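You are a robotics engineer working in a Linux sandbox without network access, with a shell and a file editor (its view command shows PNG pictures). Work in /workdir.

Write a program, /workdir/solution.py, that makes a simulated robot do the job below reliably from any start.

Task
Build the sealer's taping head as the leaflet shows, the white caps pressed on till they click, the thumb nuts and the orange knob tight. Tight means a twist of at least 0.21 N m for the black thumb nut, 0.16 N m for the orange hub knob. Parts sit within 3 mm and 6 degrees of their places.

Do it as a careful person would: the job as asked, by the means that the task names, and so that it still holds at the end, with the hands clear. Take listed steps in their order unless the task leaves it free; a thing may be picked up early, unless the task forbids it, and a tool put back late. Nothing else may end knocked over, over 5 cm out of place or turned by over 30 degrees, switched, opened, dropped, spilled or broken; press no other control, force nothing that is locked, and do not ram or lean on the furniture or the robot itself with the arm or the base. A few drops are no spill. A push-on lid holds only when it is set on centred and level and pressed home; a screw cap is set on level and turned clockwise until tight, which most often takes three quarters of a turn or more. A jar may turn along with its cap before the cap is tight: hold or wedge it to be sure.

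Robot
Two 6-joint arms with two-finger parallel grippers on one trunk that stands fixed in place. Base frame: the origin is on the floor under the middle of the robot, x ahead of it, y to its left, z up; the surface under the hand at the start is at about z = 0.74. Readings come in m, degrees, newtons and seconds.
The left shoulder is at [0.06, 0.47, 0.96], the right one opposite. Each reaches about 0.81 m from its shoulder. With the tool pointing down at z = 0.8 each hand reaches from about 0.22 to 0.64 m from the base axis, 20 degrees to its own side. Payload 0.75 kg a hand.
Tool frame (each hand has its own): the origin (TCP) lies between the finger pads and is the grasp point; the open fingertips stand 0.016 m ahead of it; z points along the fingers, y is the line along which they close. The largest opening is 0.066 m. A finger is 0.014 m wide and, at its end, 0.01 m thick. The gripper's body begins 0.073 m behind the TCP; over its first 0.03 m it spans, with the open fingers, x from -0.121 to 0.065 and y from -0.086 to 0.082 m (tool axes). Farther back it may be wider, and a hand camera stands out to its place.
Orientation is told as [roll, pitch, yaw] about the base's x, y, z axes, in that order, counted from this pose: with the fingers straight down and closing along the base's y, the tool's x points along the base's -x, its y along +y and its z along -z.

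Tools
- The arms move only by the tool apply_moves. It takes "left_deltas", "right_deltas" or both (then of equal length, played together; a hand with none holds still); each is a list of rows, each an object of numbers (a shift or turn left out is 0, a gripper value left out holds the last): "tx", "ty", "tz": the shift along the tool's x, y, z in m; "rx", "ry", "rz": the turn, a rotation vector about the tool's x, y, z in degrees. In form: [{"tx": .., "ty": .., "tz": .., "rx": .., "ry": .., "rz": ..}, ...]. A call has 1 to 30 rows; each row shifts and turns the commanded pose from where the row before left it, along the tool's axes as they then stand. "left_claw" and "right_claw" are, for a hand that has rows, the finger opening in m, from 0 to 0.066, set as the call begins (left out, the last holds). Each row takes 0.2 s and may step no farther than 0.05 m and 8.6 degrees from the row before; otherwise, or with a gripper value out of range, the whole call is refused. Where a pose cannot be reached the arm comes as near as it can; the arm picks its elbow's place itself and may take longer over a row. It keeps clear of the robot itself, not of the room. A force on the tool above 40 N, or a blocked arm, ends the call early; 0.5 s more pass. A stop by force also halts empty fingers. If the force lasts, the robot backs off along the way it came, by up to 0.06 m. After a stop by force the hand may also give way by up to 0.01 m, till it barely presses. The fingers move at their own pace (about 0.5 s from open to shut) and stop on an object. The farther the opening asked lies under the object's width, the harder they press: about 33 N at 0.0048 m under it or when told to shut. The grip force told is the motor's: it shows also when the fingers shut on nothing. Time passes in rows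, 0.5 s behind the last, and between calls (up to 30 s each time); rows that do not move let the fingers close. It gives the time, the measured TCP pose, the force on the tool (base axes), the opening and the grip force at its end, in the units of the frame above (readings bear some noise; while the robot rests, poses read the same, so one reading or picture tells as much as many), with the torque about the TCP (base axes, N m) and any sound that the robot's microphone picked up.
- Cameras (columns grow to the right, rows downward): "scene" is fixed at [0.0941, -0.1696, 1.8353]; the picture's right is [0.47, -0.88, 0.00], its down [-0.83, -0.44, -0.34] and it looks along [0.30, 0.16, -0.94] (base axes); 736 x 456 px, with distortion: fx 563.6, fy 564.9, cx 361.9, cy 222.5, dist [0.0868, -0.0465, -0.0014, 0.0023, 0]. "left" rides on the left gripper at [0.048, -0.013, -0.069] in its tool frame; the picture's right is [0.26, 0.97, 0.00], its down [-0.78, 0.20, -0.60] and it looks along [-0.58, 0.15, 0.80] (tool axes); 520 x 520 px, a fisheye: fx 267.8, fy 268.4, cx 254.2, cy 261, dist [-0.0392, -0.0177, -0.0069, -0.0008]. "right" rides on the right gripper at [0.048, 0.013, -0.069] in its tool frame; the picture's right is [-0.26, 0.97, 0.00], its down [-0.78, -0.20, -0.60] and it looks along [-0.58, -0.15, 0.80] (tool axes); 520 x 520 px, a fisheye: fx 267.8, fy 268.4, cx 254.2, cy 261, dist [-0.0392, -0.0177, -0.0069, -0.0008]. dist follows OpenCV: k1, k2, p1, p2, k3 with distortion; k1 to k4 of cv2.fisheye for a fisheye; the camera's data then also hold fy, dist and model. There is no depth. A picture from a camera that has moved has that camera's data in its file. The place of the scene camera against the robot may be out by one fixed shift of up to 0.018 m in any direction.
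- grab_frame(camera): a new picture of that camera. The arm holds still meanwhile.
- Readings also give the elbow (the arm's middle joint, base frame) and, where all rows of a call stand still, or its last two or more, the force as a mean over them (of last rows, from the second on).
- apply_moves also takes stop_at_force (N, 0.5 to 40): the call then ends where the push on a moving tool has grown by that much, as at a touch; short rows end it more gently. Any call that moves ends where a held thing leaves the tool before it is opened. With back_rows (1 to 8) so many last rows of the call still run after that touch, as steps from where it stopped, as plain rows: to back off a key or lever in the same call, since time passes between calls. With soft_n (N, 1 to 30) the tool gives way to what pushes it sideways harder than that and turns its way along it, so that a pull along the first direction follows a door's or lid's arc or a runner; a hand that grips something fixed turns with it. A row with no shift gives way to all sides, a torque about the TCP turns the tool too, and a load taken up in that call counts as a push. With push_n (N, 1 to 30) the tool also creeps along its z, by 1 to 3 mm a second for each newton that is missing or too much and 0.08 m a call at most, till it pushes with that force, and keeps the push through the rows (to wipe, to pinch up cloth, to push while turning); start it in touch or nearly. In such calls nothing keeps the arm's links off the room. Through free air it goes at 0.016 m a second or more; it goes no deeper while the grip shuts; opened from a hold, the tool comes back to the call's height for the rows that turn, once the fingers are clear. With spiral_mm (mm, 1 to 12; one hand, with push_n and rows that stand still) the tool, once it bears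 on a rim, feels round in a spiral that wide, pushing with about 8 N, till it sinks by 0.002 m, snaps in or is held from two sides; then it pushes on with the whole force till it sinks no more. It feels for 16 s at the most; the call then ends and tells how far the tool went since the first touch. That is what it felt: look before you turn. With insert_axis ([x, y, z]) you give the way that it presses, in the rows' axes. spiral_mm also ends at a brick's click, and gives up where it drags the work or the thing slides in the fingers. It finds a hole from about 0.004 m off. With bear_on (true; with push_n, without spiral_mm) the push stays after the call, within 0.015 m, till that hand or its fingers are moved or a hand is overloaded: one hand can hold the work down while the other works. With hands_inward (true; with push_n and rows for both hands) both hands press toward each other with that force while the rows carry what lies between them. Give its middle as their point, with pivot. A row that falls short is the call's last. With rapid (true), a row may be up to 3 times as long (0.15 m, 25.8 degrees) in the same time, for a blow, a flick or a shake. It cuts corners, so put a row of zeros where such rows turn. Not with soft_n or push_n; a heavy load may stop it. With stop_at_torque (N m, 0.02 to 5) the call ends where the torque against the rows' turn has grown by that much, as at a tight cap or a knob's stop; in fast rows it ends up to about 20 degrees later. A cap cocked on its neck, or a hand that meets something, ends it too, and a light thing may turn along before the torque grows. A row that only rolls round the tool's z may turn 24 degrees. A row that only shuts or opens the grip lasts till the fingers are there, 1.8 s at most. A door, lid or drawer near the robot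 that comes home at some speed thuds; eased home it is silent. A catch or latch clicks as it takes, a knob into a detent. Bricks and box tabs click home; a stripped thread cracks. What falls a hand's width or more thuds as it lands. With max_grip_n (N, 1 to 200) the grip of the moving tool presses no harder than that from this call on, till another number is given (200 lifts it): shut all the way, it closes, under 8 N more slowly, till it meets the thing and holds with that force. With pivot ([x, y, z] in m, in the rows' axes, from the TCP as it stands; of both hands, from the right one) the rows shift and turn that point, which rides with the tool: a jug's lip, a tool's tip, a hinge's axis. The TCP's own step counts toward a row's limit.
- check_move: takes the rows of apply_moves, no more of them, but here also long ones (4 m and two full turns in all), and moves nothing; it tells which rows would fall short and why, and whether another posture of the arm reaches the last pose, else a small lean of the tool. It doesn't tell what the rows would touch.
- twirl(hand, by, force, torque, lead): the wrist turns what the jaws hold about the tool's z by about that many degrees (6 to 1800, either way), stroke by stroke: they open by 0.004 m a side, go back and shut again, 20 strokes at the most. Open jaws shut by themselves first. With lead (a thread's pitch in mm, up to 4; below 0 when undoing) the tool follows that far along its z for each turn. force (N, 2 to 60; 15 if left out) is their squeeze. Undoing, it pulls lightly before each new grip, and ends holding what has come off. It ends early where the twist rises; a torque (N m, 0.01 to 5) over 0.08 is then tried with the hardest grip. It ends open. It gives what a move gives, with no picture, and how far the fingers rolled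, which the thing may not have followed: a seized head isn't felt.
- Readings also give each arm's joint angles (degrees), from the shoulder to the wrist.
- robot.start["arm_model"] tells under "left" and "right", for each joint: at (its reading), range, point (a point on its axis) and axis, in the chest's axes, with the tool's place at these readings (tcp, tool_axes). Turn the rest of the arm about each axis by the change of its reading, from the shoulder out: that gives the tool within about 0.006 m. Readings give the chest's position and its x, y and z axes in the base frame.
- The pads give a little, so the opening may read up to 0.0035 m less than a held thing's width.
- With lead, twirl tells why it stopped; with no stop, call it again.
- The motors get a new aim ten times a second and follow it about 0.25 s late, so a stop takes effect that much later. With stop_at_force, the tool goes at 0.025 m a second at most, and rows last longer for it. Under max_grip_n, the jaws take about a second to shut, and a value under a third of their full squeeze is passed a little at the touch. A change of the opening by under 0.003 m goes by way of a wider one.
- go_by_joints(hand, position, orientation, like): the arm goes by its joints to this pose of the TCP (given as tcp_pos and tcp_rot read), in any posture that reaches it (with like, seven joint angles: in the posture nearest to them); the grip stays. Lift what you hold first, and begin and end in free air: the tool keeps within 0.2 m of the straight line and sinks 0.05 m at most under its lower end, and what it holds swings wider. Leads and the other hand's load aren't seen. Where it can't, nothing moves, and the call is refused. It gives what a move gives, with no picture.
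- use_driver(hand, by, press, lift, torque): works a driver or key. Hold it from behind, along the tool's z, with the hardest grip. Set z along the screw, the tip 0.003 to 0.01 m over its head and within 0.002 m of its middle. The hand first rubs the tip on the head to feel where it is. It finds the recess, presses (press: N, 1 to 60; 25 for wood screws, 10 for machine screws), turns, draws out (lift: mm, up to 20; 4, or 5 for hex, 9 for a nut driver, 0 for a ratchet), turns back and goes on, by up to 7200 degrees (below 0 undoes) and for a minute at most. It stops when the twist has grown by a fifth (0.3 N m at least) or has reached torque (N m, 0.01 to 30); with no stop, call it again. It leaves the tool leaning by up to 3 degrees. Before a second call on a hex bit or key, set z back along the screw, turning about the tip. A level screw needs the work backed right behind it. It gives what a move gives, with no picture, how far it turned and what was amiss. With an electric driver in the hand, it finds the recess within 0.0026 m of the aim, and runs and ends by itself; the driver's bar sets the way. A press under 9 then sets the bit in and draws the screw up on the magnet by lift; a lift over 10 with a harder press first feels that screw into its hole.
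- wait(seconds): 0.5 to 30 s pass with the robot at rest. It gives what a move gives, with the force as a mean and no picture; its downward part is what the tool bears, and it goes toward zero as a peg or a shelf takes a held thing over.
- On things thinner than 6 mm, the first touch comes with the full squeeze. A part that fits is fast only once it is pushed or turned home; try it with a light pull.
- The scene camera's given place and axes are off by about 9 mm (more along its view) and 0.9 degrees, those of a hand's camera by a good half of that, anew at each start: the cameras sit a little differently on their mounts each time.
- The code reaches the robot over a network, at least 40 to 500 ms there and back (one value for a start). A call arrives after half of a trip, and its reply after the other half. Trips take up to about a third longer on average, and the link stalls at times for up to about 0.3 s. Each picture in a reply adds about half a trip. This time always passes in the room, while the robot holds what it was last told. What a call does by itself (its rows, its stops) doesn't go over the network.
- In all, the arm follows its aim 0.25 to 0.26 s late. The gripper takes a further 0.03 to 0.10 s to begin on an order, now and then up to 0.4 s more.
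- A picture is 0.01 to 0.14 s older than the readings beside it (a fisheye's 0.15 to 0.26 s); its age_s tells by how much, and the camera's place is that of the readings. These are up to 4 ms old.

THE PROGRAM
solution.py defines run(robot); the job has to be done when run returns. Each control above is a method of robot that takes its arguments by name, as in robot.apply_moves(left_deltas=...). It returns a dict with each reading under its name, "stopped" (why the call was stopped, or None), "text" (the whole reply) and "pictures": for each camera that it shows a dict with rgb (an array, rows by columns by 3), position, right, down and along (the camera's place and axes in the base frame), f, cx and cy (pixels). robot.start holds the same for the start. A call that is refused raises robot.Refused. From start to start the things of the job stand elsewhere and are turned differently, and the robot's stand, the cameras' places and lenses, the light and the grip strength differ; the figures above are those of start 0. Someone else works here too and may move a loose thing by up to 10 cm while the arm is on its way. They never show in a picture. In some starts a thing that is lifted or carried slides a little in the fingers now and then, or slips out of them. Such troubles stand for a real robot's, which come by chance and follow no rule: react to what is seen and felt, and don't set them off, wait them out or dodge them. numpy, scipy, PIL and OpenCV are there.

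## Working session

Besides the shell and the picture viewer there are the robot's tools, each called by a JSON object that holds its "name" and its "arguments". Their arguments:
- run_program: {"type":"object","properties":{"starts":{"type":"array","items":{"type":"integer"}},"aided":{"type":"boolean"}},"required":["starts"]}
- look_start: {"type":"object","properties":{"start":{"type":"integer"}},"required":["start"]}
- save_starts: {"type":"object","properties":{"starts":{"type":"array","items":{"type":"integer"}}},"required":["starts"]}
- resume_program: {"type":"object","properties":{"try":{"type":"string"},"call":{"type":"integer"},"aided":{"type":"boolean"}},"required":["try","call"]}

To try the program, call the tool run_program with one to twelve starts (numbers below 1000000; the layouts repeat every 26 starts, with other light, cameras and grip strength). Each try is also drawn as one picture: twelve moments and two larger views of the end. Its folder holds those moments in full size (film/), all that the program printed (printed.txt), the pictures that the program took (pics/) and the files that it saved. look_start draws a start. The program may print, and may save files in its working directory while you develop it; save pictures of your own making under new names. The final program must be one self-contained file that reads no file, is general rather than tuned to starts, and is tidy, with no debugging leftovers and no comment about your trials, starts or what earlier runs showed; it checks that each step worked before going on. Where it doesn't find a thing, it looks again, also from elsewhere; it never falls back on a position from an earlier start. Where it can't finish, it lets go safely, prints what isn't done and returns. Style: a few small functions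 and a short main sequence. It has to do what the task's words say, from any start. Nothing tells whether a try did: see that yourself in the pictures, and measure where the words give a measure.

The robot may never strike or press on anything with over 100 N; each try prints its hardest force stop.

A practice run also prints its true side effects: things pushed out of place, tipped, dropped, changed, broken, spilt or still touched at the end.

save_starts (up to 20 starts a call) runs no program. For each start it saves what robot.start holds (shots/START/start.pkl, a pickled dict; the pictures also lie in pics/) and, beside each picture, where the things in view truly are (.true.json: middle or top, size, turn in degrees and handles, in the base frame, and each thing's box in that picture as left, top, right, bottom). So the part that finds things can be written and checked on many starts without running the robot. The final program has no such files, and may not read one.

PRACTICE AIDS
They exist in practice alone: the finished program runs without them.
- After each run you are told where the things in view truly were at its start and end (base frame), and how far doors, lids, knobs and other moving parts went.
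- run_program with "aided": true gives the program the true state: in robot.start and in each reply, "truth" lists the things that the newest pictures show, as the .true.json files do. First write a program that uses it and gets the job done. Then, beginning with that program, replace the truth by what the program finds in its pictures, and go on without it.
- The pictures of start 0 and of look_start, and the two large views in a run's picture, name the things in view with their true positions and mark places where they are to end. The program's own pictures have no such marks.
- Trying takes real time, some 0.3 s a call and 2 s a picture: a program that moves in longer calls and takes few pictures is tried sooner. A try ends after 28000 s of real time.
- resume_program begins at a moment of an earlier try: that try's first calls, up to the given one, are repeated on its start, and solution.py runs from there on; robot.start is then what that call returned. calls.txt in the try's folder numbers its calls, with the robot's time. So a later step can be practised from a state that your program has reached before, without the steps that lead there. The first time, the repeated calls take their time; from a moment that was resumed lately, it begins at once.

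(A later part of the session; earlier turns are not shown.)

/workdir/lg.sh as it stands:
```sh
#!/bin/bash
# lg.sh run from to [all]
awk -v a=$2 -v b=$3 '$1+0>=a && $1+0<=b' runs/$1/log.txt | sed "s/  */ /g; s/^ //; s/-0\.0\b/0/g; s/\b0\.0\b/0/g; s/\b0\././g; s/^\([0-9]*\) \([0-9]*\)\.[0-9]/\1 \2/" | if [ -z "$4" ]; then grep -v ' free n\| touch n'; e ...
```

```bash
cd /workdir; grep -n "snap" runs/012_start*/log.txt runs/011_start*/log.txt | cut -c1-250; for r in 012_start0 012_start4 012_start9 012_start1; do echo == $r; grep -n "MOVE\|SEATED\|UNFIN\|RECOVER" runs/$r/log.txt | sed "s/  */ /g" | cut -c1-150 | head -40; done
```

```text
runs/012_start9/log.txt:288: 255  593.0   call push_n=25 gap 17.3 grip 27.0 F[-4.9 -4.0 28.2] T[-0.58 0.03 -0.03] heard: snap
== 012_start0
47: 63 151.8 MOVE tube(345 -102 770 t0L s0.49) left cost 0.5 open 34 tilt 20>20 tcp [0.9 -1.6 42.7] final [467.5 183.1 756.0]
79: 92 233.4 CHECK_SEATED
83: 95 237.5 SEATED tube [-0.4 -0.5 1.4][-0.1 -0.3 59.6] lifted 1.4 sup 0.54
84: 95 237.5 MOVE tube(363 -151 770 t0L s0.50) right cost 0.0 open 34 tilt -0>0 tcp [1.0 1.7 42.0] final [467.0 -84.9 756.0]
115: 123 296.1 CHECK_SEATED
119: 126 300.2 SEATED tube [-0.2 -0.3 0.4][-0.2 -1.4 -165.0] lifted 0.5 sup 0.39
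120: 126 300.2 MOVE tube(493 -259 780 t0L s0.48) right cost 0.4 open 34 tilt 20>20 tcp [1.6 -0.9 42.7] final [390.3 61.3 756.0]
147: 148 350.3 CHECK_SEATED
151: 151 354.4 SEATED tube [-0.3 0.3 1.8][0.0 -0.8 90.4] lifted 1.9 sup 0.50
152: 151 354.4 MOVE cover(520 486 773 t0L s0.61) left cost 0.0 open 40 tilt 0>0 tcp [8.1 0.5 24.0] final [429.3 49.2 816.0]
177: 172 400.8 CHECK_SEATED
181: 175 404.9 SEATED cover [1.2 -0.6 0.4][0.0 0.4 -0.1] lifted 0.9 sup 0.70
182: 175 404.9 MOVE nut(323 -55 748 t0L s0.49) left cost 0.3 open 45 tilt 10>10 tcp [-1.4 0.8 19.9] final [467.5 183.1 820.0]
283: 296 715.4 CHECK_SEATED
287: 299 719.5 SEATED nut [-0.4 0.6 -0.6][-0.6 -0.1 50.3] lifted -0.5 sup 0.23
288: 299 719.5 MOVE nut(566 -190 758 t0L s0.60) right cost 0.2 open 45 tilt 5>5 tcp [-0.7 -0.4 20.0] final [467.0 -84.9 820.0]
334: 335 832.7 RECOVER stopped in row 6 (right hand): the held thing left the tool; the commanded pose is now the measured one
342: 346 858.9 MOVE nut(447 -158 754 t90L s0.36) right cost 6.8 open 34 tilt 35>-35 tcp [9.8 0.0 15.9] via [345.7 -142.7 745.0]
360: 364 915.6 MOVE nut(348 -145 748 t0L s0.36) right cost 0.2 open 45 tilt 5>5 tcp [-0.2 0.8 20.0] final [467.0 -84.9 820.0]
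416: 403 1021.3 RECOVER stopped in row 3 (right hand): the force on the tool passed its limit at 41 N (the readings are from after the stop); the comm
424: 410 1038.8 MOVE nut(322 -75 748 t0L s0.15) right cost 0.2 open 45 tilt 5>5 tcp [-0.6 0.6 20.0] final [467.0 -84.9 820.0]
427: 412 1051.9 RECOVER the nut is not where it was
435: 423 1075.6 MOVE nut(338 -66 749 t25 s0.34) right cost 3.1 open 39 tilt 17>20 tcp [3.4 -3.4 26.2] final [467.0 -84.9 820.0]
445: 432 1104.1 RECOVER something is in the way of the fingers at the nut
453: 443 1128.1 MOVE nut(335 -66 749 t0L s0.35) right cost 0.2 open 45 tilt 5>5 tcp [-0.8 0.2 20.0] final [467.0 -84.9 820.0]
458: 447 1149.5 RECOVER the nut is not where it was
466: 458 1173.3 MOVE nut(343 -76 748 t0L s0.61) right cost 0.5 open 45 tilt 5>5 tcp [-1.0 -0.3 23.0] final [467.0 -84.9 820.0]
476: 467 1201.4 RECOVER something is in the way of the fingers at the nut
485: 479 1226.7 MOVE nut(343 -76 749 t0L s0.61) right cost 0.5 open 45 tilt 5>5 tcp [-0.8 -0.2 20.0] final [467.0 -84.9 820.0]
500: 491 1262.9 RECOVER stopped in row 28 (right hand): the held thing left the tool; the commanded pose is now the measured one
508: 502 1288.1 UNFINISHED the nut could not be fitted
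509: 502 1288.1 MOVE_AWAY cap(603 25 746 t0L s0.44)
510: 502 1288.1 MOVE_AWAY cap(603 25 746 t0L s0.44)
511: 502 1288.1 MOVE_AWAY cap(603 25 746 t0L s0.44)
512: 502 1288.1 MOVE_AWAY cap(603 25 746 t0L s0.44)
513: 502 1288.1 MOVE_AWAY cap(603 25 746 t0L s0.44)
514: 502 1288.1 MOVE_AWAY cap(603 25 746 t0L s0.44)
515: 502 1288.1 MOVE_AWAY cap(603 25 746 t0L s0.44)
516: 502 1288.1 MOVE_AWAY cap(603 25 746 t0L s0.44)
517: 502 1288.1 UNFINISHED the nut could not be fitted
== 012_start4
46: 63 164.9 MOVE tube(323 -124 770 t0L s0.48) left cost 0.7 open 34 tilt 25>25 tcp [0.9 -1.6 42.8] final [468.3 183.8 756.0]
74: 88 244.5 CHECK_SEATED
78: 91 248.9 SEATED tube [-0.1 -0.6 1.3][0.1 -0.4 59.3] lifted 1.4 sup 0.53
79: 91 248.9 MOVE tube(438 -255 780 t0L s0.47) right cost 0.0 open 34 tilt 0>0 tcp [-0.5 1.9 42.0] final [468.2 -84.2 756.0]
109: 118 311.2 CHECK_SEATED
113: 121 315.7 SEATED tube [0.5 -0.1 0.6][0.1 1.3 150.0] lifted 0.7 sup 0.41
114: 121 315.7 MOVE tube(446 -454 770 t0L s0.43) right cost 0.4 open 34 tilt 20>20 tcp [-0.5 1.8 42.7] final [391.3 61.8 756.0]
141: 146 368.9 CHECK_SEATED
145: 149 373.4 SEATED tube [-0.5 -0.1 0.4][0.9 -0.3 -45.1] lifted 0.6 sup 0.53
146: 149 373.4 MOVE cover(432 543 773 t0L s0.59) left cost 0.0 open 40 tilt -0>0 tcp [10.5 1.9 24.0] final [430.3 49.8 816.0]
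168: 169 419.0 CHECK_SEATED
172: 172 423.4 SEATED cover [-0.7 0.2 1.7][0.1 0.4 -0.2] lifted 2.5 sup 0.64
173: 172 423.4 MOVE nut(329 -67 748 t0L s0.52) left cost 0.5 open 45 tilt 10>10 tcp [-1.5 0.4 19.9] final [468.3 183.8 820.0]
279: 291 778.0 RECOVER the fingers missed the nut
288: 303 807.0 MOVE nut(549 84 748 t0L s0.67) left cost 2.0 open 45 tilt -10>-10 tcp [-2.0 0.5 24.8] final [468.3 183.8 820.0]
342: 347 954.8 RECOVER the nut did not go onto its post
353: 355 978.7 MOVE nut(321 -77 748 t0L s0.31) left cost 0.5 open 45 tilt 10>10 tcp [-1.5 0.4 19.9] final [468.3 183.8 820.0]
356: 358 989.9 RECOVER the nut is not where it was
365: 371 1026.8 MOVE nut(395 -128 760 t0L s0.53) right cost 3.1 open 45 tilt 10>10 tcp [-0.8 -1.4 19.9] via [314.0 -50.0 740.0]
380: 385 1074.6 MOVE nut(314 -50 748 t0L s0.34) left cost 0.5 open 45 tilt 0>0 tcp [0.0 0.0 20.0] final [468.3 183.8 820.0]
440: 434 1236.9 RECOVER the nut did not go onto its post
449: 442 1257.9 MOVE nut(317 253 748 t0L s0.34) left cost 0.2 open 45 tilt 5>5 tcp [0.8 -0.0 20.0] final [468.3 183.8 820.0]
508: 486 1402.5 RECOVER the nut did not go onto its post
510: 486 1402.5 UNFINISHED there is no room to put the nut down
== 012_start9
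47: 63 149.9 MOVE black arm(325 116 773 t0L s0.46) left cost 0.0 open 40 tilt 0>0 tcp [0.0 2.0 46.0] final [413.9 50.2 756.0]
75: 85 217.0 CHECK_SEATED
79: 88 221.1 SEATED black arm [-0.1 0.2 0.5][-0.1 0.2 -0.2] lifted 0.6 sup 0.31
80: 88 221.1 MOVE blue arm(524 196 772 t0L s0.48) left cost 5.0 open 40 tilt 0>0 tcp [0.0 2.0 46.0] via [406.7 154.2 740.0]
97: 105 260.6 MOVE blue arm(385 192 773 t0L s0.42) right cost 3.1 open 40 tilt 40>40 tcp [0.8 -1.3 47.3] final [413.8 -149.8 756.0]
127: 133 316.9 CHECK_SEATED
131: 136 321.0 SEATED blue arm [-0.2 -0.3 -0.9][-0.1 -0.0 -0.7] lifted -0.8 sup 0.39
132: 136 321.0 MOVE link(521 276 760 t0L s0.47) left cost 1.1 open 36 tilt 15>15 tcp [10.4 -0.0 13.6] final [413.0 -32.0 770.0]
162: 159 367.4 CHECK_SEATED
166: 162 371.5 SEATED link [-0.4 1.1 -1.6][-0.0 0.8 0.1] lifted 0.0 sup 0.61
167: 162 371.5 MOVE red roller(582 -297 775 t0L s0.74) right cost 0.0 open 66 tilt 0>-0 tcp [1.7 1.0 32.0] final [341.8 5.2 762.0]
213: 196 464.8 CHECK_SEATED
217: 199 468.9 SEATED red roller [-1.0 -1.9 0.6][1.7 6.3 -149.8] lifted 2.6 sup 0.52
218: 199 468.9 MOVE_AWAY nut(306 -129 749 t0L s0.51)
219: 199 468.9 MOVE nut(306 -129 749 t0L s0.51) right cost 0.5 open 45 tilt 5>5 tcp [-0.8 -0.2 20.0] via [314.0 -50.0 740.0]
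234: 213 497.5 MOVE black roller(461 -578 765 t0L s0.75) right cost 0.0 open 66 tilt 0>-0 tcp [0.0 2.0 32.0] final [342.3 -103.8 762.0]
262: 234 551.0 CHECK_SEATED
266: 237 555.1 SEATED black roller [0.3 -1.7 0.8][2.6 -5.1 148.4] lifted 2.6 sup 0.51
267: 237 555.1 MOVE cap(322 -189 746 t0L s0.43) right cost 0.5 open 36 tilt -0>-0 tcp [-1.9 -0.5 18.5] final [342.6 4.0 814.0]
290: 256 595.5 CHECK_SEATED
294: 259 599.6 NOT SEATED cap [1.5 -1.7 7.4][1.8 -0.7 45.2] lifted 7.7 sup 0.53
295: 259 599.6 MOVE cap(340 6 827 t2 s0.53) left cost 0.2 open 36 tilt 2>0 tcp [1.7 1.0 15.5] final [342.0 5.0 814.0]
301: 266 619.1 MOVE cap(339 12 826 t6 s0.53) left cost 0.3 open 36 tilt -6>0 tcp [1.0 1.7 15.5] final [342.0 5.0 814.0]
331: 288 662.2 CHECK_SEATED
335: 291 666.2 RECOVER the cap is not on its post
343: 302 690.0 MOVE cap(349 -533 746 t0L s0.44) right cost 0.6 open 36 tilt -0>-0 tcp [-1.4 -1.4 18.5] final [341.3 6.0 814.0]
371: 323 764.6 CHECK_SEATED
375: 326 768.7 SEATED cap [0.3 -0.8 0.1][0.2 0.7 -29.9] lifted 0.2 sup 0.43
376: 326 768.7 MOVE cap(571 254 760 t76 s0.33) left cost 4.5 open 36 tilt -1>75 tcp [13.0 -0.0 14.1] final [342.5 -103.5 814.0]
380: 330 794.5 RECOVER the cap is not where it was
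388: 341 818.6 MOVE cap(276 196 770 t95 s0.26) left cost 3.2 open 36 tilt -40>55 tcp [8.7 -0.0 17.0] final [342.5 -103.5 814.0]
391: 343 825.5 RECOVER the cap is not where it was
464: 473 1135.2 UNFINISHED no cap was found
465: 473 1135.2 MOVE white roller(559 -593 767 t0L s0.64) right cost 0.4 open 42 tilt -20>-20 tcp [-1.3 1.3 35.3] final [465.9 8.2 756.0]
493: 497 1198.2 CHECK_SEATED
497: 500 1202.3 RECOVER the white roller is not on its post
506: 513 1235.6 MOVE white roller(466 37 783 t0L s0.47) left cost 0.4 open 42 tilt 15>15 tcp [1.0 -1.7 44.5] final [465.9 8.2 756.0]
534: 537 1276.5 CHECK_SEATED
538: 540 1280.5 SEATED white roller [0.1 0.3 0.3][-0.5 -0.3 15.1] lifted 0.4 sup 0.37
539: 540 1280.5 MOVE brass roller(549 -524 767 t0L s0.65) right cost 0.0 open 46 tilt -5>-5 tcp [2.0 0.0 34.8] final [455.9 -49.8 756.0]
== 012_start1
47: 63 146.2 MOVE tube(423 -294 780 t0L s0.42) right cost 2.0 open 34 tilt 0>0 tcp [-1.7 1.0 42.0] via [308.0 8.0 740.0]
64: 81 211.8 MOVE tube(308 7 770 t0L s0.58) left cost 0.0 open 34 tilt 0>0 tcp [1.9 -0.5 42.0] final [468.7 183.9 756.0]
91: 106 266.2 CHECK_SEATED
95: 109 270.2 SEATED tube [-0.5 0.2 0.4][0.0 -0.5 14.7] lifted 0.4 sup 0.55
96: 109 270.2 MOVE tube(564 -303 780 t0L s0.44) right cost 0.0 open 34 tilt -5>-5 tcp [1.4 -1.4 41.8] final [468.5 -84.1 756.0]
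126: 136 324.5 CHECK_SEATED
130: 139 328.9 SEATED tube [0.3 -0.2 1.2][-1.4 0.6 -134.9] lifted 1.4 sup 0.48
131: 139 328.9 MOVE tube(657 -106 770 t0L s0.41) right cost 2.1 open 34 tilt 40>40 tcp [1.3 0.8 51.3] final [391.7 62.0 756.0]
160: 165 376.2 CHECK_SEATED
164: 168 380.2 SEATED tube [-0.1 -0.6 1.0][0.2 -1.1 -15.3] lifted 1.1 sup 0.51
165: 168 380.2 MOVE_AWAY roll(545 135 764 t0L s0.45)
166: 168 380.2 MOVE roll(545 135 764 t0L s0.45) left cost 0.0 open 42 tilt -0>0 tcp [-24.7 38.8 38.0] via [550.0 142.0 740.0]
183: 186 419.4 MOVE_AWAY roll(550 142 764 t0L s0.30)
184: 186 419.4 MOVE roll(550 142 764 t0L s0.30) left cost 0.0 open 42 tilt 0>0 tcp [-24.7 38.8 38.0] via [550.0 142.0 740.0]
201: 202 445.0 MOVE cover(540 505 773 t0L s0.59) left cost 0.0 open 40 tilt -5>-5 tcp [8.1 0.5 23.8] final [430.6 49.9 816.0]
224: 222 480.2 CHECK_SEATED
228: 225 484.2 SEATED cover [0.1 0.9 0.7][0.0 0.4 -0.1] lifted 1.2 sup 0.69
229: 225 484.2 MOVE nut(515 -276 758 t0L s0.54) right cost 3.0 open 45 tilt 0>0 tcp [0.0 0.0 20.0] via [314.0 -44.0 740.0]
247: 243 528.5 MOVE nut(315 -45 748 t0L s0.32) left cost 0.5 open 45 tilt 5>5 tcp [-0.7 0.4 20.0] final [468.7 183.9 820.0]
347: 361 831.1 CHECK_SEATED
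351: 364 835.0 SEATED nut [0.2 -0.5 -1.0][0.5 -0.1 70.3] lifted -0.8 sup 0.26
352: 364 835.0 MOVE nut(356 -367 758 t0L s0.56) right cost 0.2 open 45 tilt 0>0 tcp [0.0 0.0 20.0] final [468.5 -84.1 820.0]
463: 482 1136.0 CHECK_SEATED
467: 485 1139.7 SEATED nut [0.4 0.3 -0.0][-0.1 0.4 36.1] lifted 0.1 sup 0.28
468: 485 1139.7 MOVE nut(611 -434 748 t0L s0.58) right cost 2.4 open 45 tilt 25>25 tcp [-2.5 4.4 21.9] final [391.7 62.0 820.0]
509: 515 1215.2 RECOVER stopped in row 4 (right hand): the force on the tool passed its limit at 40 N (the readings are from after the stop); the comm
511: 515 1215.2 UNFINISHED there is no room to put the nut down
512: 515 1215.2 MOVE hub(563 -77 773 t0L s0.40) right cost 2.3 open 40 tilt 40>40 tcp [1.4 -5.3 65.7] final [565.6 19.8 756.0]
515: 516 1217.4 RECOVER stopped in row 3 (right hand): the held thing left the tool; the commanded pose is now the measured one
524: 529 1249.8 MOVE hub(563 -77 772 t0L s0.42) right cost 2.4 open 40 tilt 40>40 tcp [-5.3 1.4 65.7] final [565.6 19.8 756.0]
552: 553 1298.3 CHECK_SEATED
556: 556 1302.3 SEATED hub [0.2 0.6 -0.6][-0.2 -0.1 60.8] lifted -0.4 sup 0.29
```

```bash
cd /workdir; W=200 ./lg.sh 012_start9 238 259 all; echo; W=200 ./lg.sh 012_start9 303 326 all;  grep -n "RECOVER the white" -B32 runs/012_start9/log.txt | sed "s/  */ /g" | cut -c1-170 | tail -22
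```

```text
239 565 r free n34 to [320.0 -189.8 838.4] miss [-.8 -.3 -1.3][-.4 .3 .2] F[.7 2.5 4.4] T[-.15 .17 -.02]
240 565 fit cap v240 moved [.1 .4 .1][0 0 0] sup .47/79 at [322.1 -188.8 746.2] 
241 568 r free n4 to [320.1 -189.3 780.5] miss [-.3 -.2 -1.0][0 .1 .3] F[1.4 2.6 3.6] T[-.20 .13 .08]
242 568 fit cap v242 moved [.2 -.1 .6][0 0 0] sup .50/79 at [322.3 -188.9 746.8] 
243 570 r touch n3 to [320.1 -189.5 769.4] miss [-.4 .1 -1.4][0 0 .1] F[1.5 1.2 5.3] T[-.19 .13 .03]
244 571 r touch n2 to [320.4 -189.4 759.2] miss [-1.6 -1.2 -1.0][-.3 .4 .1] F[-4.9 -3.5 4.1] T[-.21 .13 .06]
245 573 r free n1 to [320.4 -189.4 759.2] miss [.5 -.5 -.6][0 0 -.2] F[-.3 -.1 -4.4] T[-.08 .08 .01]
246 574 call right_claw=0 gap 17.2 grip 27.3 F[1.5 2.1 .2] T[-.11 .13 .00] 
246 574 AIM_AT
248 582 r free n29 to [342.6 4.0 847.6] miss [.4 .4 -.4][0 -.2 -.1] F[-7.1 -12.7 0] T[.15 -.01 .00]
249 582 fit cap v249 moved [-1.1 .1 .1][-.1 0 0] sup .20/74 at [343.6 4.7 852.7] 
249 582 cam v249 moved [-.5 .1 0][.00 .03 .02] sup .48/601
249 582 fit black arm v249 moved [0 0 0][0 0 -.8] sup .40/288 at [391.5 36.1 788.8] yaw -147.9
250 585 r free n3 to [341.9 5.0 833.6] miss [-.4 .1 1.1][.1 -.2 .1] F[2.1 3.0 3.0] T[-.20 .15 .02]
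251 585 fit cap v251 moved [-.2 0 .4][0 .3 0] sup .24/74 at [342.2 4.3 840.2] 
251 585 cam v251 moved [.2 -.1 -.1][.05 -.04 -.00] sup .47/558
251 585 fit black arm v251 moved [0 0 0][0 0 0] sup .40/223 at [391.5 36.1 788.8] yaw -147.9
252 587 r free n2 to [342.0 5.0 824.6] miss [-.2 0 .5][0 .2 .2] F[1.9 4.3 4.2] T[-.27 .05 .01]
253 588 r touch n1 to [342.0 5.0 823.6] miss [-.8 -.5 -2.4][0 .2 -.1] F[-5.3 -10.0 1.2] T[.23 -.17 .01]
254 590 r touch n2 to [341.2 4.5 815.6] miss [.4 1.0 .4][.1 -.1 0] F[1.1 .4 2.9] T[-.16 .12 .01]
255 593 call push_n=25 gap 17.3 grip 27.0 F[-4.9 -4.0 28.2] T[-.58 .03 -.03] heard: snap
255 593 pressed to [339.0 13.5 809.0]
256 595 CHECK_SEATED
257 598 r free n7 to [337.2 12.9 903.6] miss [2.4 -5.2 -21.0][-1.1 .1 -.1] F[-1.7 -1.7 -5.6] T[.19 -.13 -.01]
259 599 cam v259 moved [0 .2 .1][-.04 .12 .00] sup .48/755
259 599 fit cap v259 moved [-.1 -2.2 7.4][1.3 -1.3 0] sup .53/80 at [339.7 5.8 827.5] 
259 599 NOT SEATED cap [1.5 -1.7 7.4][1.8 -.7 45.2] lifted 7.7 sup .53
259 599 MOVE cap(340 6 827 t2 s0.53) left cost .2 open 36 tilt 2>0 tcp [1.7 1.0 15.5] final [342.0 5.0 814.0]

303 710 l free n23 to [300.0 560.0 1020.0] miss [-.6 -1.6 4.4][1.3 -.7 0] F[8.2 1.7 1.1] T[.08 -.20 .02]
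304 717 r free n24 to [347.5 -534.5 838.7] miss [2.5 .1 -2.0][-.8 .2 1.1] F[1.4 -.9 4.9] T[.12 .20 -.07]
305 717 fit cap v305 moved [.4 .1 0][0 0 0] sup .43/79 at [349.3 -533.0 746.3] 
306 719 r free n4 to [347.9 -534.4 780.7] miss [1.7 2.1 -1.5][.2 -.3 .3] F[1.6 .1 4.3] T[.01 .22 .06]
307 719 fit cap v307 moved [.2 -.1 .3][0 0 0] sup .45/79 at [349.5 -533.1 746.6] 
308 721 r free n1 to [348.1 -534.5 781.0] miss [.4 1.1 -1.6][.2 -.2 -.2] F[6.1 -.7 -4.7] T[-.08 -.10 .08]
309 723 r touch n3 to [348.3 -533.9 769.2] miss [-.8 .7 -.4][.2 .3 -.5] F[.3 .3 3.4] T[.02 .24 .00]
310 724 r touch n2 to [348.1 -534.5 759.1] miss [.2 .2 -1.2][.2 -.1 -.4] F[2.3 -.1 5.4] T[.13 .21 -.09]
311 726 call right_claw=0 gap 17.1 grip 26.9 F[1.1 .9 4.2] T[.02 .01 -.03] 
311 726 AIM_AT
313 736 r free n39 to [341.3 6.0 847.6] miss [-2.8 -.3 -1.4][-.2 .5 -.2] F[-7.5 -14.1 -.1] T[.16 -.15 .02]
314 736 fit cap v314 moved [-1.2 .2 -.1][0 -.3 0] sup .32/74 at [339.6 6.0 852.2] 
314 736 cam v314 moved [-.6 .1 -.2][-.07 .01 .01] sup .45/783
314 736 fit black arm v314 moved [0 0 0][0 0 5.6] sup .32/310 at [392.8 34.3 788.8] yaw -143.1
315 739 r free n6 to [346.0 -.8 833.6] miss [-1.4 -.3 -.7][-.3 .1 -.2] F[7.6 12.5 -1.7] T[-.22 .04 .00]
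316 739 fit cap v316 moved [2.4 .5 10.2][-.5 14.8 0] sup .45/67 at [342.6 -4.0 828.4] 
316 739 cam v316 moved [0 0 -.3][.05 -.03 .03] sup .45/761
316 739 fit black arm v316 moved [0 0 0][0 0 .1] sup .42/245 at [392.8 34.3 788.8] yaw -143.0
317 745 r free n16 to [346.1 -.9 824.6] miss [-3.0 1.6 -.9][.1 .3 .7] F[7.6 12.4 -2.9] T[-.18 .14 -.04]
318 746 r free n1 to [346.1 -.9 824.6] miss [-.2 .1 -.6][0 -.1 .3] F[2.2 5.1 -3.9] T[.08 -.04 .00]
319 747 r touch n1 to [346.1 -.9 823.6] miss [0 .2 .9][.1 -.1 .1] F[2.1 4.1 -3.6] T[.11 .02 .00]
320 749 r touch n3 to [346.1 -.7 815.6] miss [.4 .6 3.5][.5 -.2 -.3] F[-.6 -.4 7.7] T[-.30 .22 .01]
321 760 call push_n=8 spiral_mm=3 gap 17.1 grip 26.9 F[-7.7 -5.0 14.1] T[-.25 .09 .00] the right tool went since the first touch: [-.0033, .0074, -.0032]
321 760 pressed to [343.6 7.5 816.0]
322 762 call push_n=25 gap 17.3 grip 27.5 F[2.7 6.9 12.4] T[-.29 .23 -.11] 
322 762 pressed to [354.0 16.1 802.6]
323 764 call right_claw=.025 gap 25.0 grip .2 F[-.9 -3.5 -.8] T[.09 -.06 -.01] right hand out of reach, approached as far as the arm can: row 1 (row 1: the arm can't take that pose from this posture; 
323 764 CHECK_SEATED
324 767 r free n7 to [354.2 11.7 904.7] miss [-7.1 -15.0 -23.8][1.2 -.7 .4] F[0 -1.0 -6.2] T[.17 -.19 -.03]
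326 768 cam v326 moved [0 -.1 .2][.07 .01 -.01] sup .47/911
326 768 fit cap v326 moved [.7 -.5 .1][0 .7 0] sup .43/80 at [345.3 -.5 820.2] 
326 768 SEATED cap [.3 -.8 .1][.2 .7 -29.9] lifted .2 sup .43
326 768 MOVE cap(571 254 760 t76 s0.33) left cost 4.5 open 36 tilt -1>75 tcp [13.0 0 14.1] final [342.5 -103.5 814.0]
476- 484 1160.0 call right_claw=0.0 gap 22.1 grip 26.5 F[3.8 -0.1 6.1] T[0.04 0.22 -0.09] 
477- 484 1160.0 AIM_AT
478- 487 1176.7 r free n39 to [465.9 8.2 837.6] miss [0.2 -1.1 -1.0][-0.4 -0.1 -0.1] F[1.8 2.4 3.1] T[-0.20 0.13 0.03]
479- 488 1176.7 fit white roller v488 moved [-5.9 0.0 -0.4][0.1 -11.3 0.2] sup 0.41/132 at [465.0 2.0 862.6] 
480- 488 1176.7 cam v488 moved [-0.4 -0.6 -0.1][0.08 -0.08 -0.08] sup 0.44/661
481- 489 1181.0 r free n12 to [465.9 8.2 823.6] miss [1.0 0.6 1.7][-0.1 -0.4 -0.1] F[11.5 13.1 -3.3] T[-0.18 0.09 0.10]
482- 490 1181.0 fit white roller v490 moved [-0.5 0.1 0.4][-0.3 -1.0 -1.0] sup 0.55/130 at [467.6 9.2 851.4] 
483- 490 1181.0 cam v490 moved [-0.1 -0.1 -0.2][0.08 -0.04 0.01] sup 0.50/582
484- 491 1183.3 r free n2 to [465.9 8.2 814.6] miss [-0.1 0.1 -0.6][-0.2 -0.0 0.0] F[2.1 2.2 3.8] T[-0.20 0.11 0.11]
485- 492 1184.6 r touch n1 to [465.9 8.2 813.6] miss [-0.4 -0.1 -0.7][-0.0 0.0 0.1] F[2.4 3.3 4.6] T[-0.20 0.18 0.09]
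486- 493 1186.4 r touch n3 to [465.5 8.1 805.6] miss [1.7 2.2 5.5][0.7 -0.4 -0.3] F[3.9 4.6 6.5] T[-0.08 0.14 0.08]
487- 494 1194.1 call push_n=8 spiral_mm=3 gap 22.0 grip 27.1 F[-0.6 0.5 -0.6] T[0.03 0.07 0.03] the right tool went since the first touch: [-0.0011, 0.0044, -0.0163] | st
488- 494 1194.1 . []
489- 494 1194.1 pressed to [464.6 21.3 771.7]
490- 494 1194.1 LOWER
491- 495 1195.9 r touch n4 to [464.6 21.3 755.7] miss [-1.9 3.7 3.5][0.7 -0.1 -0.1] F[3.4 6.3 7.1] T[-0.27 0.12 0.09]
492- 496 1197.0 r touch n1 to [462.8 25.0 755.0] miss [0.1 0.3 1.3][0.2 -0.1 -0.2] F[1.3 2.0 5.6] T[-0.19 0.20 0.09]
493- 497 1198.2 CHECK_SEATED
494- 498 1201.0 r free n7 to [463.4 23.4 862.9] miss [-0.1 -1.3 -3.6][-0.5 0.2 -0.0] F[-1.1 -1.0 -6.3] T[0.18 -0.14 -0.09]
495- 500 1202.3 cam v500 moved [0.2 0.5 -0.6][-0.10 0.04 0.04] sup 0.52/998
496- 500 1202.3 fit white roller v500 moved [0.1 0.0 -0.2][-0.2 0.5 -0.0] sup 0.03/140 at [465.6 8.4 782.6] 
497: 500 1202.3 RECOVER the white roller is not on its post
```

```bash
cd /workdir; grep -n "MOVE\| H \|PULL\|TWIRL\|CURVE\|spiral\|Error\|Mishap" runs/014_start2/log.txt | sed "s/  */ /g" | cut -c1-260 | tail -n +14 | head -40; head -c 1500 tmp/load.txt; cat tmp/t31b.py
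```

```text
111: 409 834.2 MOVE nut(498 -386 748 t0L s0.61) 0.20906497266792382 True right
136: 433 888.4 H 9.633938487782924
137: 434 898.8 call push_n=8 spiral_mm=3 gap 26.7 grip 21.3 F[1.5 2.7 3.7] T[-0.03 0.18 0.01] the right tool went since the first touch: [0.0061, -0.0039, -0.007] | stopped in row 2 (right hand): it sank and bears again, or is held from two sides
140: 434 898.8 H 2.3192268901996975
143: 436 901.5 PULL 5.612684994099723 F[8.2 11.5 -2.9] T[-0.03 -0.05 -0.01]
145: 437 903.1 PULL 7.3410339305988686 F[5.9 7.0 -4.0] T[0.15 -0.21 0.01]
147: 438 904.7 PULL 8.495290594622592 F[6.4 8.4 -3.5] T[-0.19 0.19 -0.02]
156: 446 916.4 TWIRL 3.2999999999999545 [0.2 -1.0 0.2][0.1 -0.0 -0.0] h [ 1.3 1.1 28.4] [ 51.6 52.9 46.4 -3.5 81.7 -84.7] the jaws are shut, and hold nothing ['fingers rolled: 0.0', 'strokes: 0', 'stopped: the jaws are shut, and hold nothing']
159: 447 918.5 TWIRL 2.1000000000000227 [0.1 0.2 0.5][-0.1 0.0 0.0] h [ 1.2 0.9 27.9] [ 51.6 53. 46.4 -3.5 81.8 -84.8] the jaws are shut, and hold nothing ['fingers rolled: 0.0', 'strokes: 0', 'stopped: the jaws are shut, and hold nothing']
168: 459 934.2 CURVE free cw gap 36.0 F[-6.0 -7.0 2.1] T[0.11 -0.11 0.08] 1.1:0.03 3.5:0.05 5.2:0.08
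170: 463 938.6 CURVE free ccw gap 36.0 F[12.3 16.3 2.8] T[-0.26 0.10 -0.06] -1.8:0.04 -3.7:-0.02 -5.8:-0.06
173: 477 955.1 CURVE undo gap 7.1 F[8.8 12.8 4.2] T[-0.34 0.14 -0.20] -0.3:-0.16 -2.0:-0.17 -3.5:-0.18 -4.9:-0.10 -6.8:-0.09 -8.1:-0.17 -9.5:-0.16 -10.9:-0.20 -12.7:-0.20 -14.0:-0.16 -15.6:-0.16 -17.0:-0.20
177: 501 985.5 CURVE cw 7 gap 7.3 F[-16.0 -20.0 1.7] T[0.21 -0.27 0.21] 1.7:0.17 3.5:0.15 5.7:0.16 7.6:0.16 9.8:0.14 11.7:0.15 13.7:0.14 15.5:0.10 17.7:0.12 19.7:0.14 21.7:0.14 23.7:0.09 25.8:0.11 28.0:0.11 29.9:0.11 31.7:0.17 33.5:0.18 35.7:0.18 37.7:0.14 39.
183: 527 1020.2 CURVE cw 10 gap 7.2 F[-2.4 -3.7 5.4] T[-0.18 0.11 0.17] 1.2:0.16 3.2:0.17 5.4:0.18 7.2:0.19 9.3:0.15 11.3:0.19 13.4:0.20 15.0:0.20 17.4:0.17 19.3:0.13 21.2:0.09 23.6:0.11 25.7:0.08 27.3:0.08 29.1:0.16 31.2:0.16 33.1:0.20 34.9:0.21 37.2:0.17 39.
191: 555 1058.1 CURVE cw 13 gap 7.7 F[0.8 0.9 3.8] T[-0.09 0.03 0.16] 1.2:0.23 3.5:0.18 5.6:0.18 7.6:0.11 9.1:0.22 11.5:0.15 13.5:0.11 15.4:0.20 17.6:0.19 19.6:0.18 21.5:0.15 23.6:0.15 25.6:0.15 27.6:0.06 29.3:0.17 31.4:0.21 33.3:0.19 35.7:0.18 37.3:0.20 39.2:
196: 560 1067.2 MOVE nut(378 -368 748 t0L s0.56) 2.600381341810057 False right
197: 560 1067.2 MOVE nut(378 -368 748 t0L s0.56) right cost 2.6 open 45 tilt 0>0 tcp [0.0 0.0 20.0] via [266.0 -68.0 740.0]
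234: 595 1137.6 H 8.69265637881993
236: 596 1139.5 PULL 10.496263920007863 F[0.1 0.8 -5.8] T[-0.24 -0.16 -0.03]
238: 597 1141.1 PULL 12.98371887964749 F[3.2 -4.3 -4.4] T[-0.22 -0.14 -0.02]
240: 598 1142.7 PULL 14.68006545803495 F[1.0 -1.7 -5.9] T[-0.24 -0.15 0.01]
249: 606 1154.3 TWIRL 2.3999999999998636 [0.0 0.4 0.9][-0.0 0.1 -0.1] h [-0.1 0.4 27.4] [-51.9 27.8 92.1 0. 59.6 -79.2] the jaws are shut, and hold nothing ['fingers rolled: 0.0', 'strokes: 0', 'stopped: the jaws are shut, and hold nothing']
252: 607 1156.5 TWIRL 2.2000000000000455 [-0.1 0.3 0.5][-0.1 -0.0 -0.1] h [-0.2 0.7 26.9] [-51.8 27.8 92.1 0. 59.6 -79.3] the jaws are shut, and hold nothing ['fingers rolled: 0.0', 'strokes: 0', 'stopped: the jaws are shut, and hold nothing']
261: 619 1172.3 CURVE free cw gap 36.0 F[-1.0 3.5 1.8] T[-0.25 -0.26 0.03] 1.3:0.06 3.5:0.02 5.3:0.03
263: 623 1176.7 CURVE free ccw gap 35.9 F[-1.6 1.4 -1.7] T[-0.08 -0.10 -0.03] -1.8:-0.06 -3.5:-0.03 -5.6:-0.03
266: 637 1193.2 CURVE undo gap 7.3 F[-3.5 5.0 -1.0] T[-0.40 -0.16 -0.15] -0.8:-0.19 -2.1:-0.17 -3.7:-0.19 -5.2:-0.15 -6.7:-0.10 -8.1:-0.12 -9.8:-0.16 -11.4:-0.10 -12.8:-0.09 -14.2:-0.09 -15.5:-0.18 -17.3:-0.15
271: 662 1225.2 CURVE cw 7 gap 7.3 F[2.1 -2.6 1.9] T[-0.05 -0.12 0.13] 1.5:0.06 3.3:0.21 5.7:0.06 7.2:0.13 9.2:0.12 11.4:0.08 13.4:0.09 15.4:0.13 17.1:0.11 19.0:0.17 21.4:0.18 23.1:0.20 24.7:0.29 27.1:0.21 29.2:0.19 31.5:0.18 32.9:0.20 35.2:0.12 37.5:0.12 39.6
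277: 688 1259.8 CURVE cw 10 gap 7.5 F[-0.9 -0.2 0.5] T[-0.25 -0.20 0.17] 1.3:0.12 3.1:0.15 5.2:0.16 7.0:0.15 9.4:0.10 11.3:0.16 13.1:0.16 15.2:0.19 17.4:0.15 18.7:0.25 20.8:0.27 23.0:0.22 24.9:0.21 26.7:0.19 29.4:0.16 31.0:0.16 33.1:0.16 35.6:0.10 37.2:0.14 39
283: 714 1294.3 CURVE cw 13 gap 0.2 F[-1.9 2.9 4.5] T[-0.04 -0.09 0.05] 2.3:0.01 4.2:-0.01 5.9:0.07 8.3:0.03 9.9:0.09 11.6:0.10 14.2:0.01 15.7:0.08 18.2:0.03 19.8:0.08 22.1:0.02 24.1:-0.04 25.7:0.11 27.8:0.00 30.0:-0.01 31.8:-0.03 33.9:0.03 35.8:-0.01 38.0:0.0
19:55:13 0.13 0.16 0.14 4/122 5019 0.4 15288 python3.13 0.4 0 kdamond.0 0.3 13776 process_api
19:55:23 0.19 0.17 0.14 2/119 5029 0.4 15288 python3.13 0.4 0 kdamond.0 0.3 13776 process_api
19:55:33 0.16 0.17 0.14 2/119 5036 0.4 15288 python3.13 0.4 0 kdamond.0 0.3 13776 process_api
19:55:43 0.13 0.16 0.14 2/119 5043 0.4 15288 python3.13 0.4 0 kdamond.0 0.3 13776 process_api
19:55:53 0.11 0.16 0.13 1/123 5058 12.5 129576 python3.13 0.5 14304 python3.13 0.4 15288 python3.13
19:56:03 0.09 0.15 0.13 1/123 5065 3.4 129576 python3.13 0.4 15288 python3.13 0.4 0 kdamond.0
19:56:13 0.08 0.14 0.13 3/123 5072 1.9 129576 python3.13 0.4 15288 python3.13 0.4 0 kdamond.0
19:56:23 0.07 0.14 0.13 2/123 5079 1.4 129576 python3.13 0.4 15288 python3.13 0.3 0 kdamond.0
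19:56:33 0.06 0.13 0.13 1/123 5086 1.0 129576 python3.13 0.4 15288 python3.13 0.3 0 kdamond.0
19:56:43 0.05 0.13 0.12 2/123 5093 0.9 129576 python3.13 0.4 15288 python3.13 0.3 0 kdamond.0
19:56:53 0.04 0.12 0.12 2/123 5100 0.7 129576 python3.13 0.4 15288 python3.13 0.3 0 kdamond.0
19:57:03 0.03 0.12 0.12 1/123 5107 0.6 129576 python3.13 0.4 15288 python3.13 0.3 0 kdamond.0
19:57:13 0.03 0.12 0.12 1/123 5114 0.6 129576 python3.13 0.4 15288 python3.13 0.3 0 kdamond.0
19:57:23 0.02 0.11 0.12 1/123 5121 0.5 129576 python3.13 0.4 15288 python3.13 0.3 0 kdamond.0
19:57:33 0.02 0.11 0.11 2/123 5128 0.5 129576 python3.13 0.4 15288 python3.13 0.3 0 kdamond.0
19:57:43 0.02 0.10 0.11 1/123 5135 0.4 129576 python3.13 0.4 15288 python3.13 0.3 0 import pickle,sys
sys.path.insert(0,'tmp')
from sol import *
np.set_printoptions(precision=1,suppress=True,linewidth=200)
D,OK=pickle.load(open('tmp/keep.pkl','rb'))
T=np.array([d[1] for d in D]); T=T[T[:,0,3]>225]; TO=np.array([t for s,t in OK]); print(len(T))
def clear(T,x):
    X,Z,a,b,c,d,e=x
    pts=np.array([(0,0,a),(0,b,c),(0,-b,c),(d,0,e),(0,0,0)])
    P=np.einsum('nij,kj->nki',T[:,:3,:3],pts)+T[:,None,:3,3]
    return length(np.maximum(P[...,::2]-(X,Z),0)).min(1)
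from scipy.optimize import differential_evolution as de
def f(x):
    c=clear(T,x); R=np.percentile(c,99); return np.mean(R-c)+100*(c<=0).mean()
r=de(f,[(60,220),(780,930),(-230,-130),(20,80),(-130,-60),(-130,-60),(-150,-70)],seed=0,maxiter=150); c=clear(T,r.x); print(r.x,r.fun,np.percentile(c,[0,10,50,90,99,100]))
x=np.round(r.x/5)*5; c=clear(T,x); print(x,np.percentile(c,[0,10,50,90,99,100]))
```

```bash
cd /workdir; for r in 012_start2 012_start0 012_start4 012_start1 012_start11 012_start14 012_start16 014_start2; do echo == $r; awk '/MOVE /{nut=($0~/MOVE nut/)} nut&&/spiral/{print prev; print} nut&&/pressed to|STROKE 0 /{print} {prev=$0}' runs/$r/log.txt | sed "s/  */ /g; s/-0\.0\b/0/g; s/\b0\.0\b/0/g; s/\b0\././g; s/call push_n=8 //; s/the \(left\|right\) tool went since the first touch//; s/stopped in row . (.* hand)//; s/grip [0-9.]* //; s/T\[[^]]*\]//; s/ and bears again, or is held from two sides//" | cut -c1-150 | awk 'NR<=24'; done
```

```text
== 012_start2
 262 575.9 l touch n3 to [417.5 235.2 821.7] miss [1.2 -.9 5.5][-.2 -.4 0] F[-.9 .5 13.7] 
 263 592.7 spiral_mm=3 gap 27.1 F[-10.2 9.7 13.5]  : [0, -.0001, -.002]
 263 592.7 pressed to [418.8 234.1 825.2]
 265 602.3 STROKE 0 of -240 h 5.2 > 3.7 turned 239 False
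 387 929.1 r touch n3 to [416.4 -33.7 821.7] miss [2.1 .8 4.5][.4 -.6 -.3] F[7.1 7.9 9.7] 
 388 945.2 spiral_mm=3 gap 26.3 F[7.4 9.8 6.8]  : [0, .0004, -.0023] | : the force on the tool passed its limit at 40 N
 388 945.2 pressed to [418.3 -32.9 823.6]
 390 955.8 STROKE 0 of -240 h 3.6 > 2.8 turned 240 False
 516 1253.8 r touch n3 to [341.8 113.8 821.7] miss [.5 .5 5.6][.3 -.1 .1] F[3.3 1.8 13.2] 
 517 1266.5 spiral_mm=3 gap 26.3 F[-1.3 -1.8 -2.8]  : [-.0002, .0013, -.0022] | : it sank
 517 1266.5 pressed to [342.1 116.0 825.3]
 518 1270.5 STROKE 0 of -60 h 5.3 > 5.2 turned 60 False
== 012_start0
 193 452.2 l touch n3 to [467.8 182.0 821.7] miss [1.3 -.9 4.0][-.1 -.3 -.2] F[3.3 -3.2 14.6] 
 194 469.1 spiral_mm=3 gap 27.0 F[-9.5 4.2 7.5]  : [-.0015, .0015, -.0003]
 194 469.1 pressed to [467.6 182.6 825.5]
 196 479.4 STROKE 0 of -240 h 5.5 > 3.9 turned 239 False
 320 777.7 r touch n3 to [467.9 -85.0 821.7] miss [.5 .3 7.9][.4 -.1 -.3] F[6.2 1.3 17.8] 
 321 794.6 spiral_mm=3 gap 26.3 F[6.1 5.4 16.9]  : [.0001, -.0005, 0]
 321 794.6 pressed to [468.7 -85.2 829.6]
 332 811.9 r touch n3 to [467.2 -84.9 821.7] miss [.4 .3 7.0][.1 -.2 .1] F[6.6 1.5 15.6] 
 333 828.8 spiral_mm=4 gap 26.2 F[12.5 13.4 10.5]  : [-.0003, -.0001, -.0028]
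 333 828.8 pressed to [467.3 -84.8 826.2]
 381 957.6 r touch n7 to [474.0 -85.7 821.7] miss [-.2 .1 21.1][.1 -.1 .1] F[-5.4 -4.3 2.3] 
 382 971.8 spiral_mm=3 gap 26.4 F[10.3 3.7 14.8]  : [-.0062, .0094, .0005]
 382 971.8 pressed to [469.1 -75.4 843.2]
 393 990.0 r touch n7 to [469.4 -79.8 821.7] miss [-.2 .2 21.3][.4 .3 0] F[-5.5 -3.5 4.4] 
 394 1007.4 spiral_mm=4 gap 26.3 F[9.9 9.8 11.3]  : [-.0031, -.0071, -.0006]
 394 1007.4 pressed to [467.4 -85.6 842.4]
== 012_start4
 186 456.6 l touch n3 to [468.4 183.9 821.7] miss [.8 -.4 6.0][-.1 -.4 0] F[-.7 .6 14.5] 
 187 473.7 spiral_mm=3 gap 26.3 F[7.0 -4.0 12.1]  : [-.0008, .0018, -.0005]
 187 473.7 pressed to [468.5 185.3 827.6]
 198 493.6 l touch n4 to [470.6 182.7 821.7] miss [-.1 .9 4.9][-.1 -.3 0] F[.6 -3.0 15.6] 
 199 510.6 spiral_mm=4 gap 26.6 F[-.3 -.6 4.2]  : [-.0005, .0003, -.002] | : it sank
 199 510.6 pressed to [471.1 183.4 825.2]
 201 520.6 STROKE 0 of -240 h 5.2 > 4.0 turned 239 False
 323 864.2 l touch n4 to [468.5 183.4 821.7] miss [.4 -.5 9.5][-.2 -.1 -.2] F[-3.0 5.9 15.1] 
 324 881.2 spiral_mm=3 gap 26.4 F[9.2 -9.6 9.1]  : [-.0028, -.0006, -.0015]
 324 881.2 pressed to [466.6 181.3 830.0]
 333 897.7 l touch n4 to [467.7 183.4 821.7] miss [.3 -.7 9.2][-.6 .1 .2] F[-1.1 1.4 15.5] 
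 334 914.8 spiral_mm=4 gap 26.4 F[19.9 -6.7 8.2]  : [.003, .0061, -.0006]
 334 914.8 pressed to [471.6 188.0 830.3]
 345 935.5 l touch n4 to [469.9 182.5 821.7] miss [.3 -.5 11.7][-.2 -.2 -.1] F[-4.8 6.1 19.7] 
 346 952.6 spiral_mm=6 gap 26.1 F[1.2 -3.8 10.7]  : [-.0046, -.0016, -.0009]
 346 952.6 pressed to [465.3 179.9 832.7]
 408 1142.8 l touch n5 to [470.6 182.9 821.7] miss [3.2 -2.2 12.5][-.6 -.9 -.2] F[-2.3 2.1 30.4] 
 409 1159.8 spiral_mm=3 gap 26.2 F[-14.3 7.5 10.9]  : [-.0005, .0026, -.0002]
 409 1159.8 pressed to [472.5 183.4 834.4]
 420 1180.2 l touch n4 to [470.6 183.4 821.7] miss [1.0 0 8.7][0 -.7 -.3] F[.7 .2 33.8] 
 421 1197.2 spiral_mm=4 gap 26.2 F[13.2 -5.3 13.4]  : [-.0025, -.0022, -.0001]
 421 1197.2 pressed to [468.3 181.8 830.6]
 432 1217.6 l touch n4 to [469.6 184.1 821.7] miss [.7 0 10.6][-.2 -.5 .2] F[-1.5 -1.3 22.4] 
 433 1234.7 spiral_mm=6 gap 26.2 F[9.9 -1.8 11.7]  : [.0002, -.0039, .0002]
== 012_start1
 262 571.6 l touch n3 to [468.8 184.2 821.7] miss [.7 -1.4 4.6][-.1 -.4 -.3] F[3.3 -2.6 14.3] 
 263 588.4 spiral_mm=3 gap 26.4 F[4.6 -18.7 13.3]  : [.0003, .0005, -.0014]
 263 588.4 pressed to [469.7 182.7 824.9]
 265 596.6 STROKE 0 of -240 h 4.9 > 4.5 turned 240 False
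 380 870.4 r touch n4 to [468.7 -83.9 821.7] miss [0 -.4 4.8][0 -.2 0] F[-1.8 -3.6 9.8] 
 381 887.2 spiral_mm=3 gap 27.5 F[-2.8 -1.3 12.3]  : [-.0003, 0, -.003]
 381 887.2 pressed to [469.4 -83.9 823.5]
 383 895.8 STROKE 0 of -240 h 3.5 > 2.1 turned 239 False
 502 1176.2 r touch n3 to [391.7 61.8 821.7] miss [.9 .6 5.2][.3 -.1 -.1] F[3.0 .5 13.3] 
 503 1187.1 spiral_mm=3 gap 27.0 F[4.1 3.7 4.8]  : [-.0001, .0001, -.0012] | : it sank
 503 1187.1 pressed to [392.8 63.2 826.0]
 512 1201.0 r touch n3 to [391.8 61.6 821.7] miss [.8 1.0 5.1][.4 -.1 -.4] F[1.3 -1.3 10.3] 
 513 1211.9 spiral_mm=4 gap 27.0 F[-.5 -.6 4.2]  : [-.0001, .0003, -.0013] | : it sank
 513 1211.9 pressed to [392.7 63.4 825.7]
== 012_start11
== 012_start14
 303 773.3 l touch n3 to [418.3 133.6 821.7] miss [1.1 -1.3 5.5][-.3 -.1 -.1] F[.6 -3.4 13.1] 
 304 790.2 spiral_mm=3 gap 26.3 F[-4.8 1.0 3.7]  : [-.002, .0025, -.0016]
 304 790.2 pressed to [417.1 134.8 825.7]
 315 807.8 l touch n3 to [418.4 133.6 821.7] miss [.4 -.4 5.5][-.2 -.2 0] F[1.3 -1.4 12.2] 
 316 822.2 spiral_mm=4 gap 26.2 F[-1.0 -1.1 4.9]  : [-.0004, .0022, -.0018] | : it sank
 316 822.2 pressed to [418.2 135.5 825.4]
 318 830.9 STROKE 0 of -240 h 5.4 > 4.7 turned 240 False
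 437 1141.4 r touch n3 to [418.8 -134.1 821.7] miss [.4 0 6.7][.1 -.1 0] F[-.7 -2.0 13.6] 
 438 1158.2 spiral_mm=3 gap 26.5 F[-4.4 17.2 15.3]  : [.0001, -.0003, -.0017]
 438 1158.2 pressed to [419.2 -134.0 826.7]
 469 1224.9 r touch n3 to [417.5 -135.1 821.7] miss [1.8 1.2 6.2][.5 -.5 -.1] F[.2 -.3 15.0] 
 470 1241.9 spiral_mm=3 gap 26.4 F[-7.9 -6.5 6.2]  : [0, 0, -.0012]
 470 1241.9 pressed to [418.7 -133.8 826.5]
 503 1324.6 r touch n7 to [421.2 -131.6 821.7] miss [1.4 .4 20.2][1.1 -.5 -.3] F[-4.0 -8.1 37.2] 
 504 1332.9 spiral_mm=3 gap 26.3 F[-12.1 -11.0 12.7]  : [-.0064, .0071, -.0002]
 504 1332.9 pressed to [415.5 -124.5 842.0]
== 012_start16
 209 477.7 l touch n3 to [417.7 133.9 821.7] miss [1.6 -1.5 5.0][-.4 -.5 -.4] F[2.2 -4.6 13.3] 
 210 494.5 spiral_mm=3 gap 26.4 F[-12.3 12.0 15.3]  : [0, -.0001, -.0017]
 210 494.5 pressed to [419.5 132.2 825.1]
 212 506.0 STROKE 0 of -240 h 5.1 > 3.8 turned 240 False
 336 795.7 r touch n3 to [418.0 -134.9 821.7] miss [.7 .5 5.1][.1 -.3 0] F[3.0 2.4 16.1] 
 337 812.5 spiral_mm=3 gap 26.6 F[-15.8 -13.3 14.0]  : [.0001, 0, -.0017]
 337 812.5 pressed to [418.5 -134.1 824.8]
 339 822.3 STROKE 0 of -240 h 4.8 > 3.5 turned 239 False
 477 1203.7 r touch n6 to [339.4 13.5 821.7] miss [-5.2 2.2 13.0][.1 1.0 1.2] F[1.4 3.7 .9] 
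 478 1216.3 spiral_mm=3 gap 26.0 F[.3 -.4 .1]  right hand out of reach, approached as far as the arm can: row 1, 2 (row 1: the arm would meet the robo
 478 1216.3 pressed to [332.7 14.8 832.5]
 489 1232.9 r touch n7 to [340.4 7.7 821.7] miss [-8.6 -1.2 8.8][-1.8 2.8 1.3] F[-.9 -3.8 .5] 
 490 1245.5 spiral_mm=4 gap 26.0 F[-1.9 -2.7 .2]  right hand out of reach, approached as far as the arm can: row 1, 2 (row 1: the arm would meet the r
 490 1245.5 pressed to [332.0 7.3 831.0]
 501 1259.9 r touch n7 to [350.9 7.2 821.7] miss [3.0 -2.7 8.5][-.2 -1.4 -.9] F[.5 -1.2 2.3] 
 502 1277.5 spiral_mm=6 gap 26.1 F[6.6 9.6 9.5]  right hand out of reach, approached as far as the arm can: row 2 (row 2: the arm would meet the robot
 502 1277.5 pressed to [358.0 3.9 821.8]
 503 1278.3 STROKE 0 of -60 h 1.8 > 1.7 turned 360 False
== 014_start2
 433 888.4 H 9.633938487782924
 434 898.8 spiral_mm=3 gap 26.7 F[1.5 2.7 3.7]  : [.0061, -.0039, -.007] | : it sank
 434 898.8 pressed to [430.2 -35.7 822.3]
```

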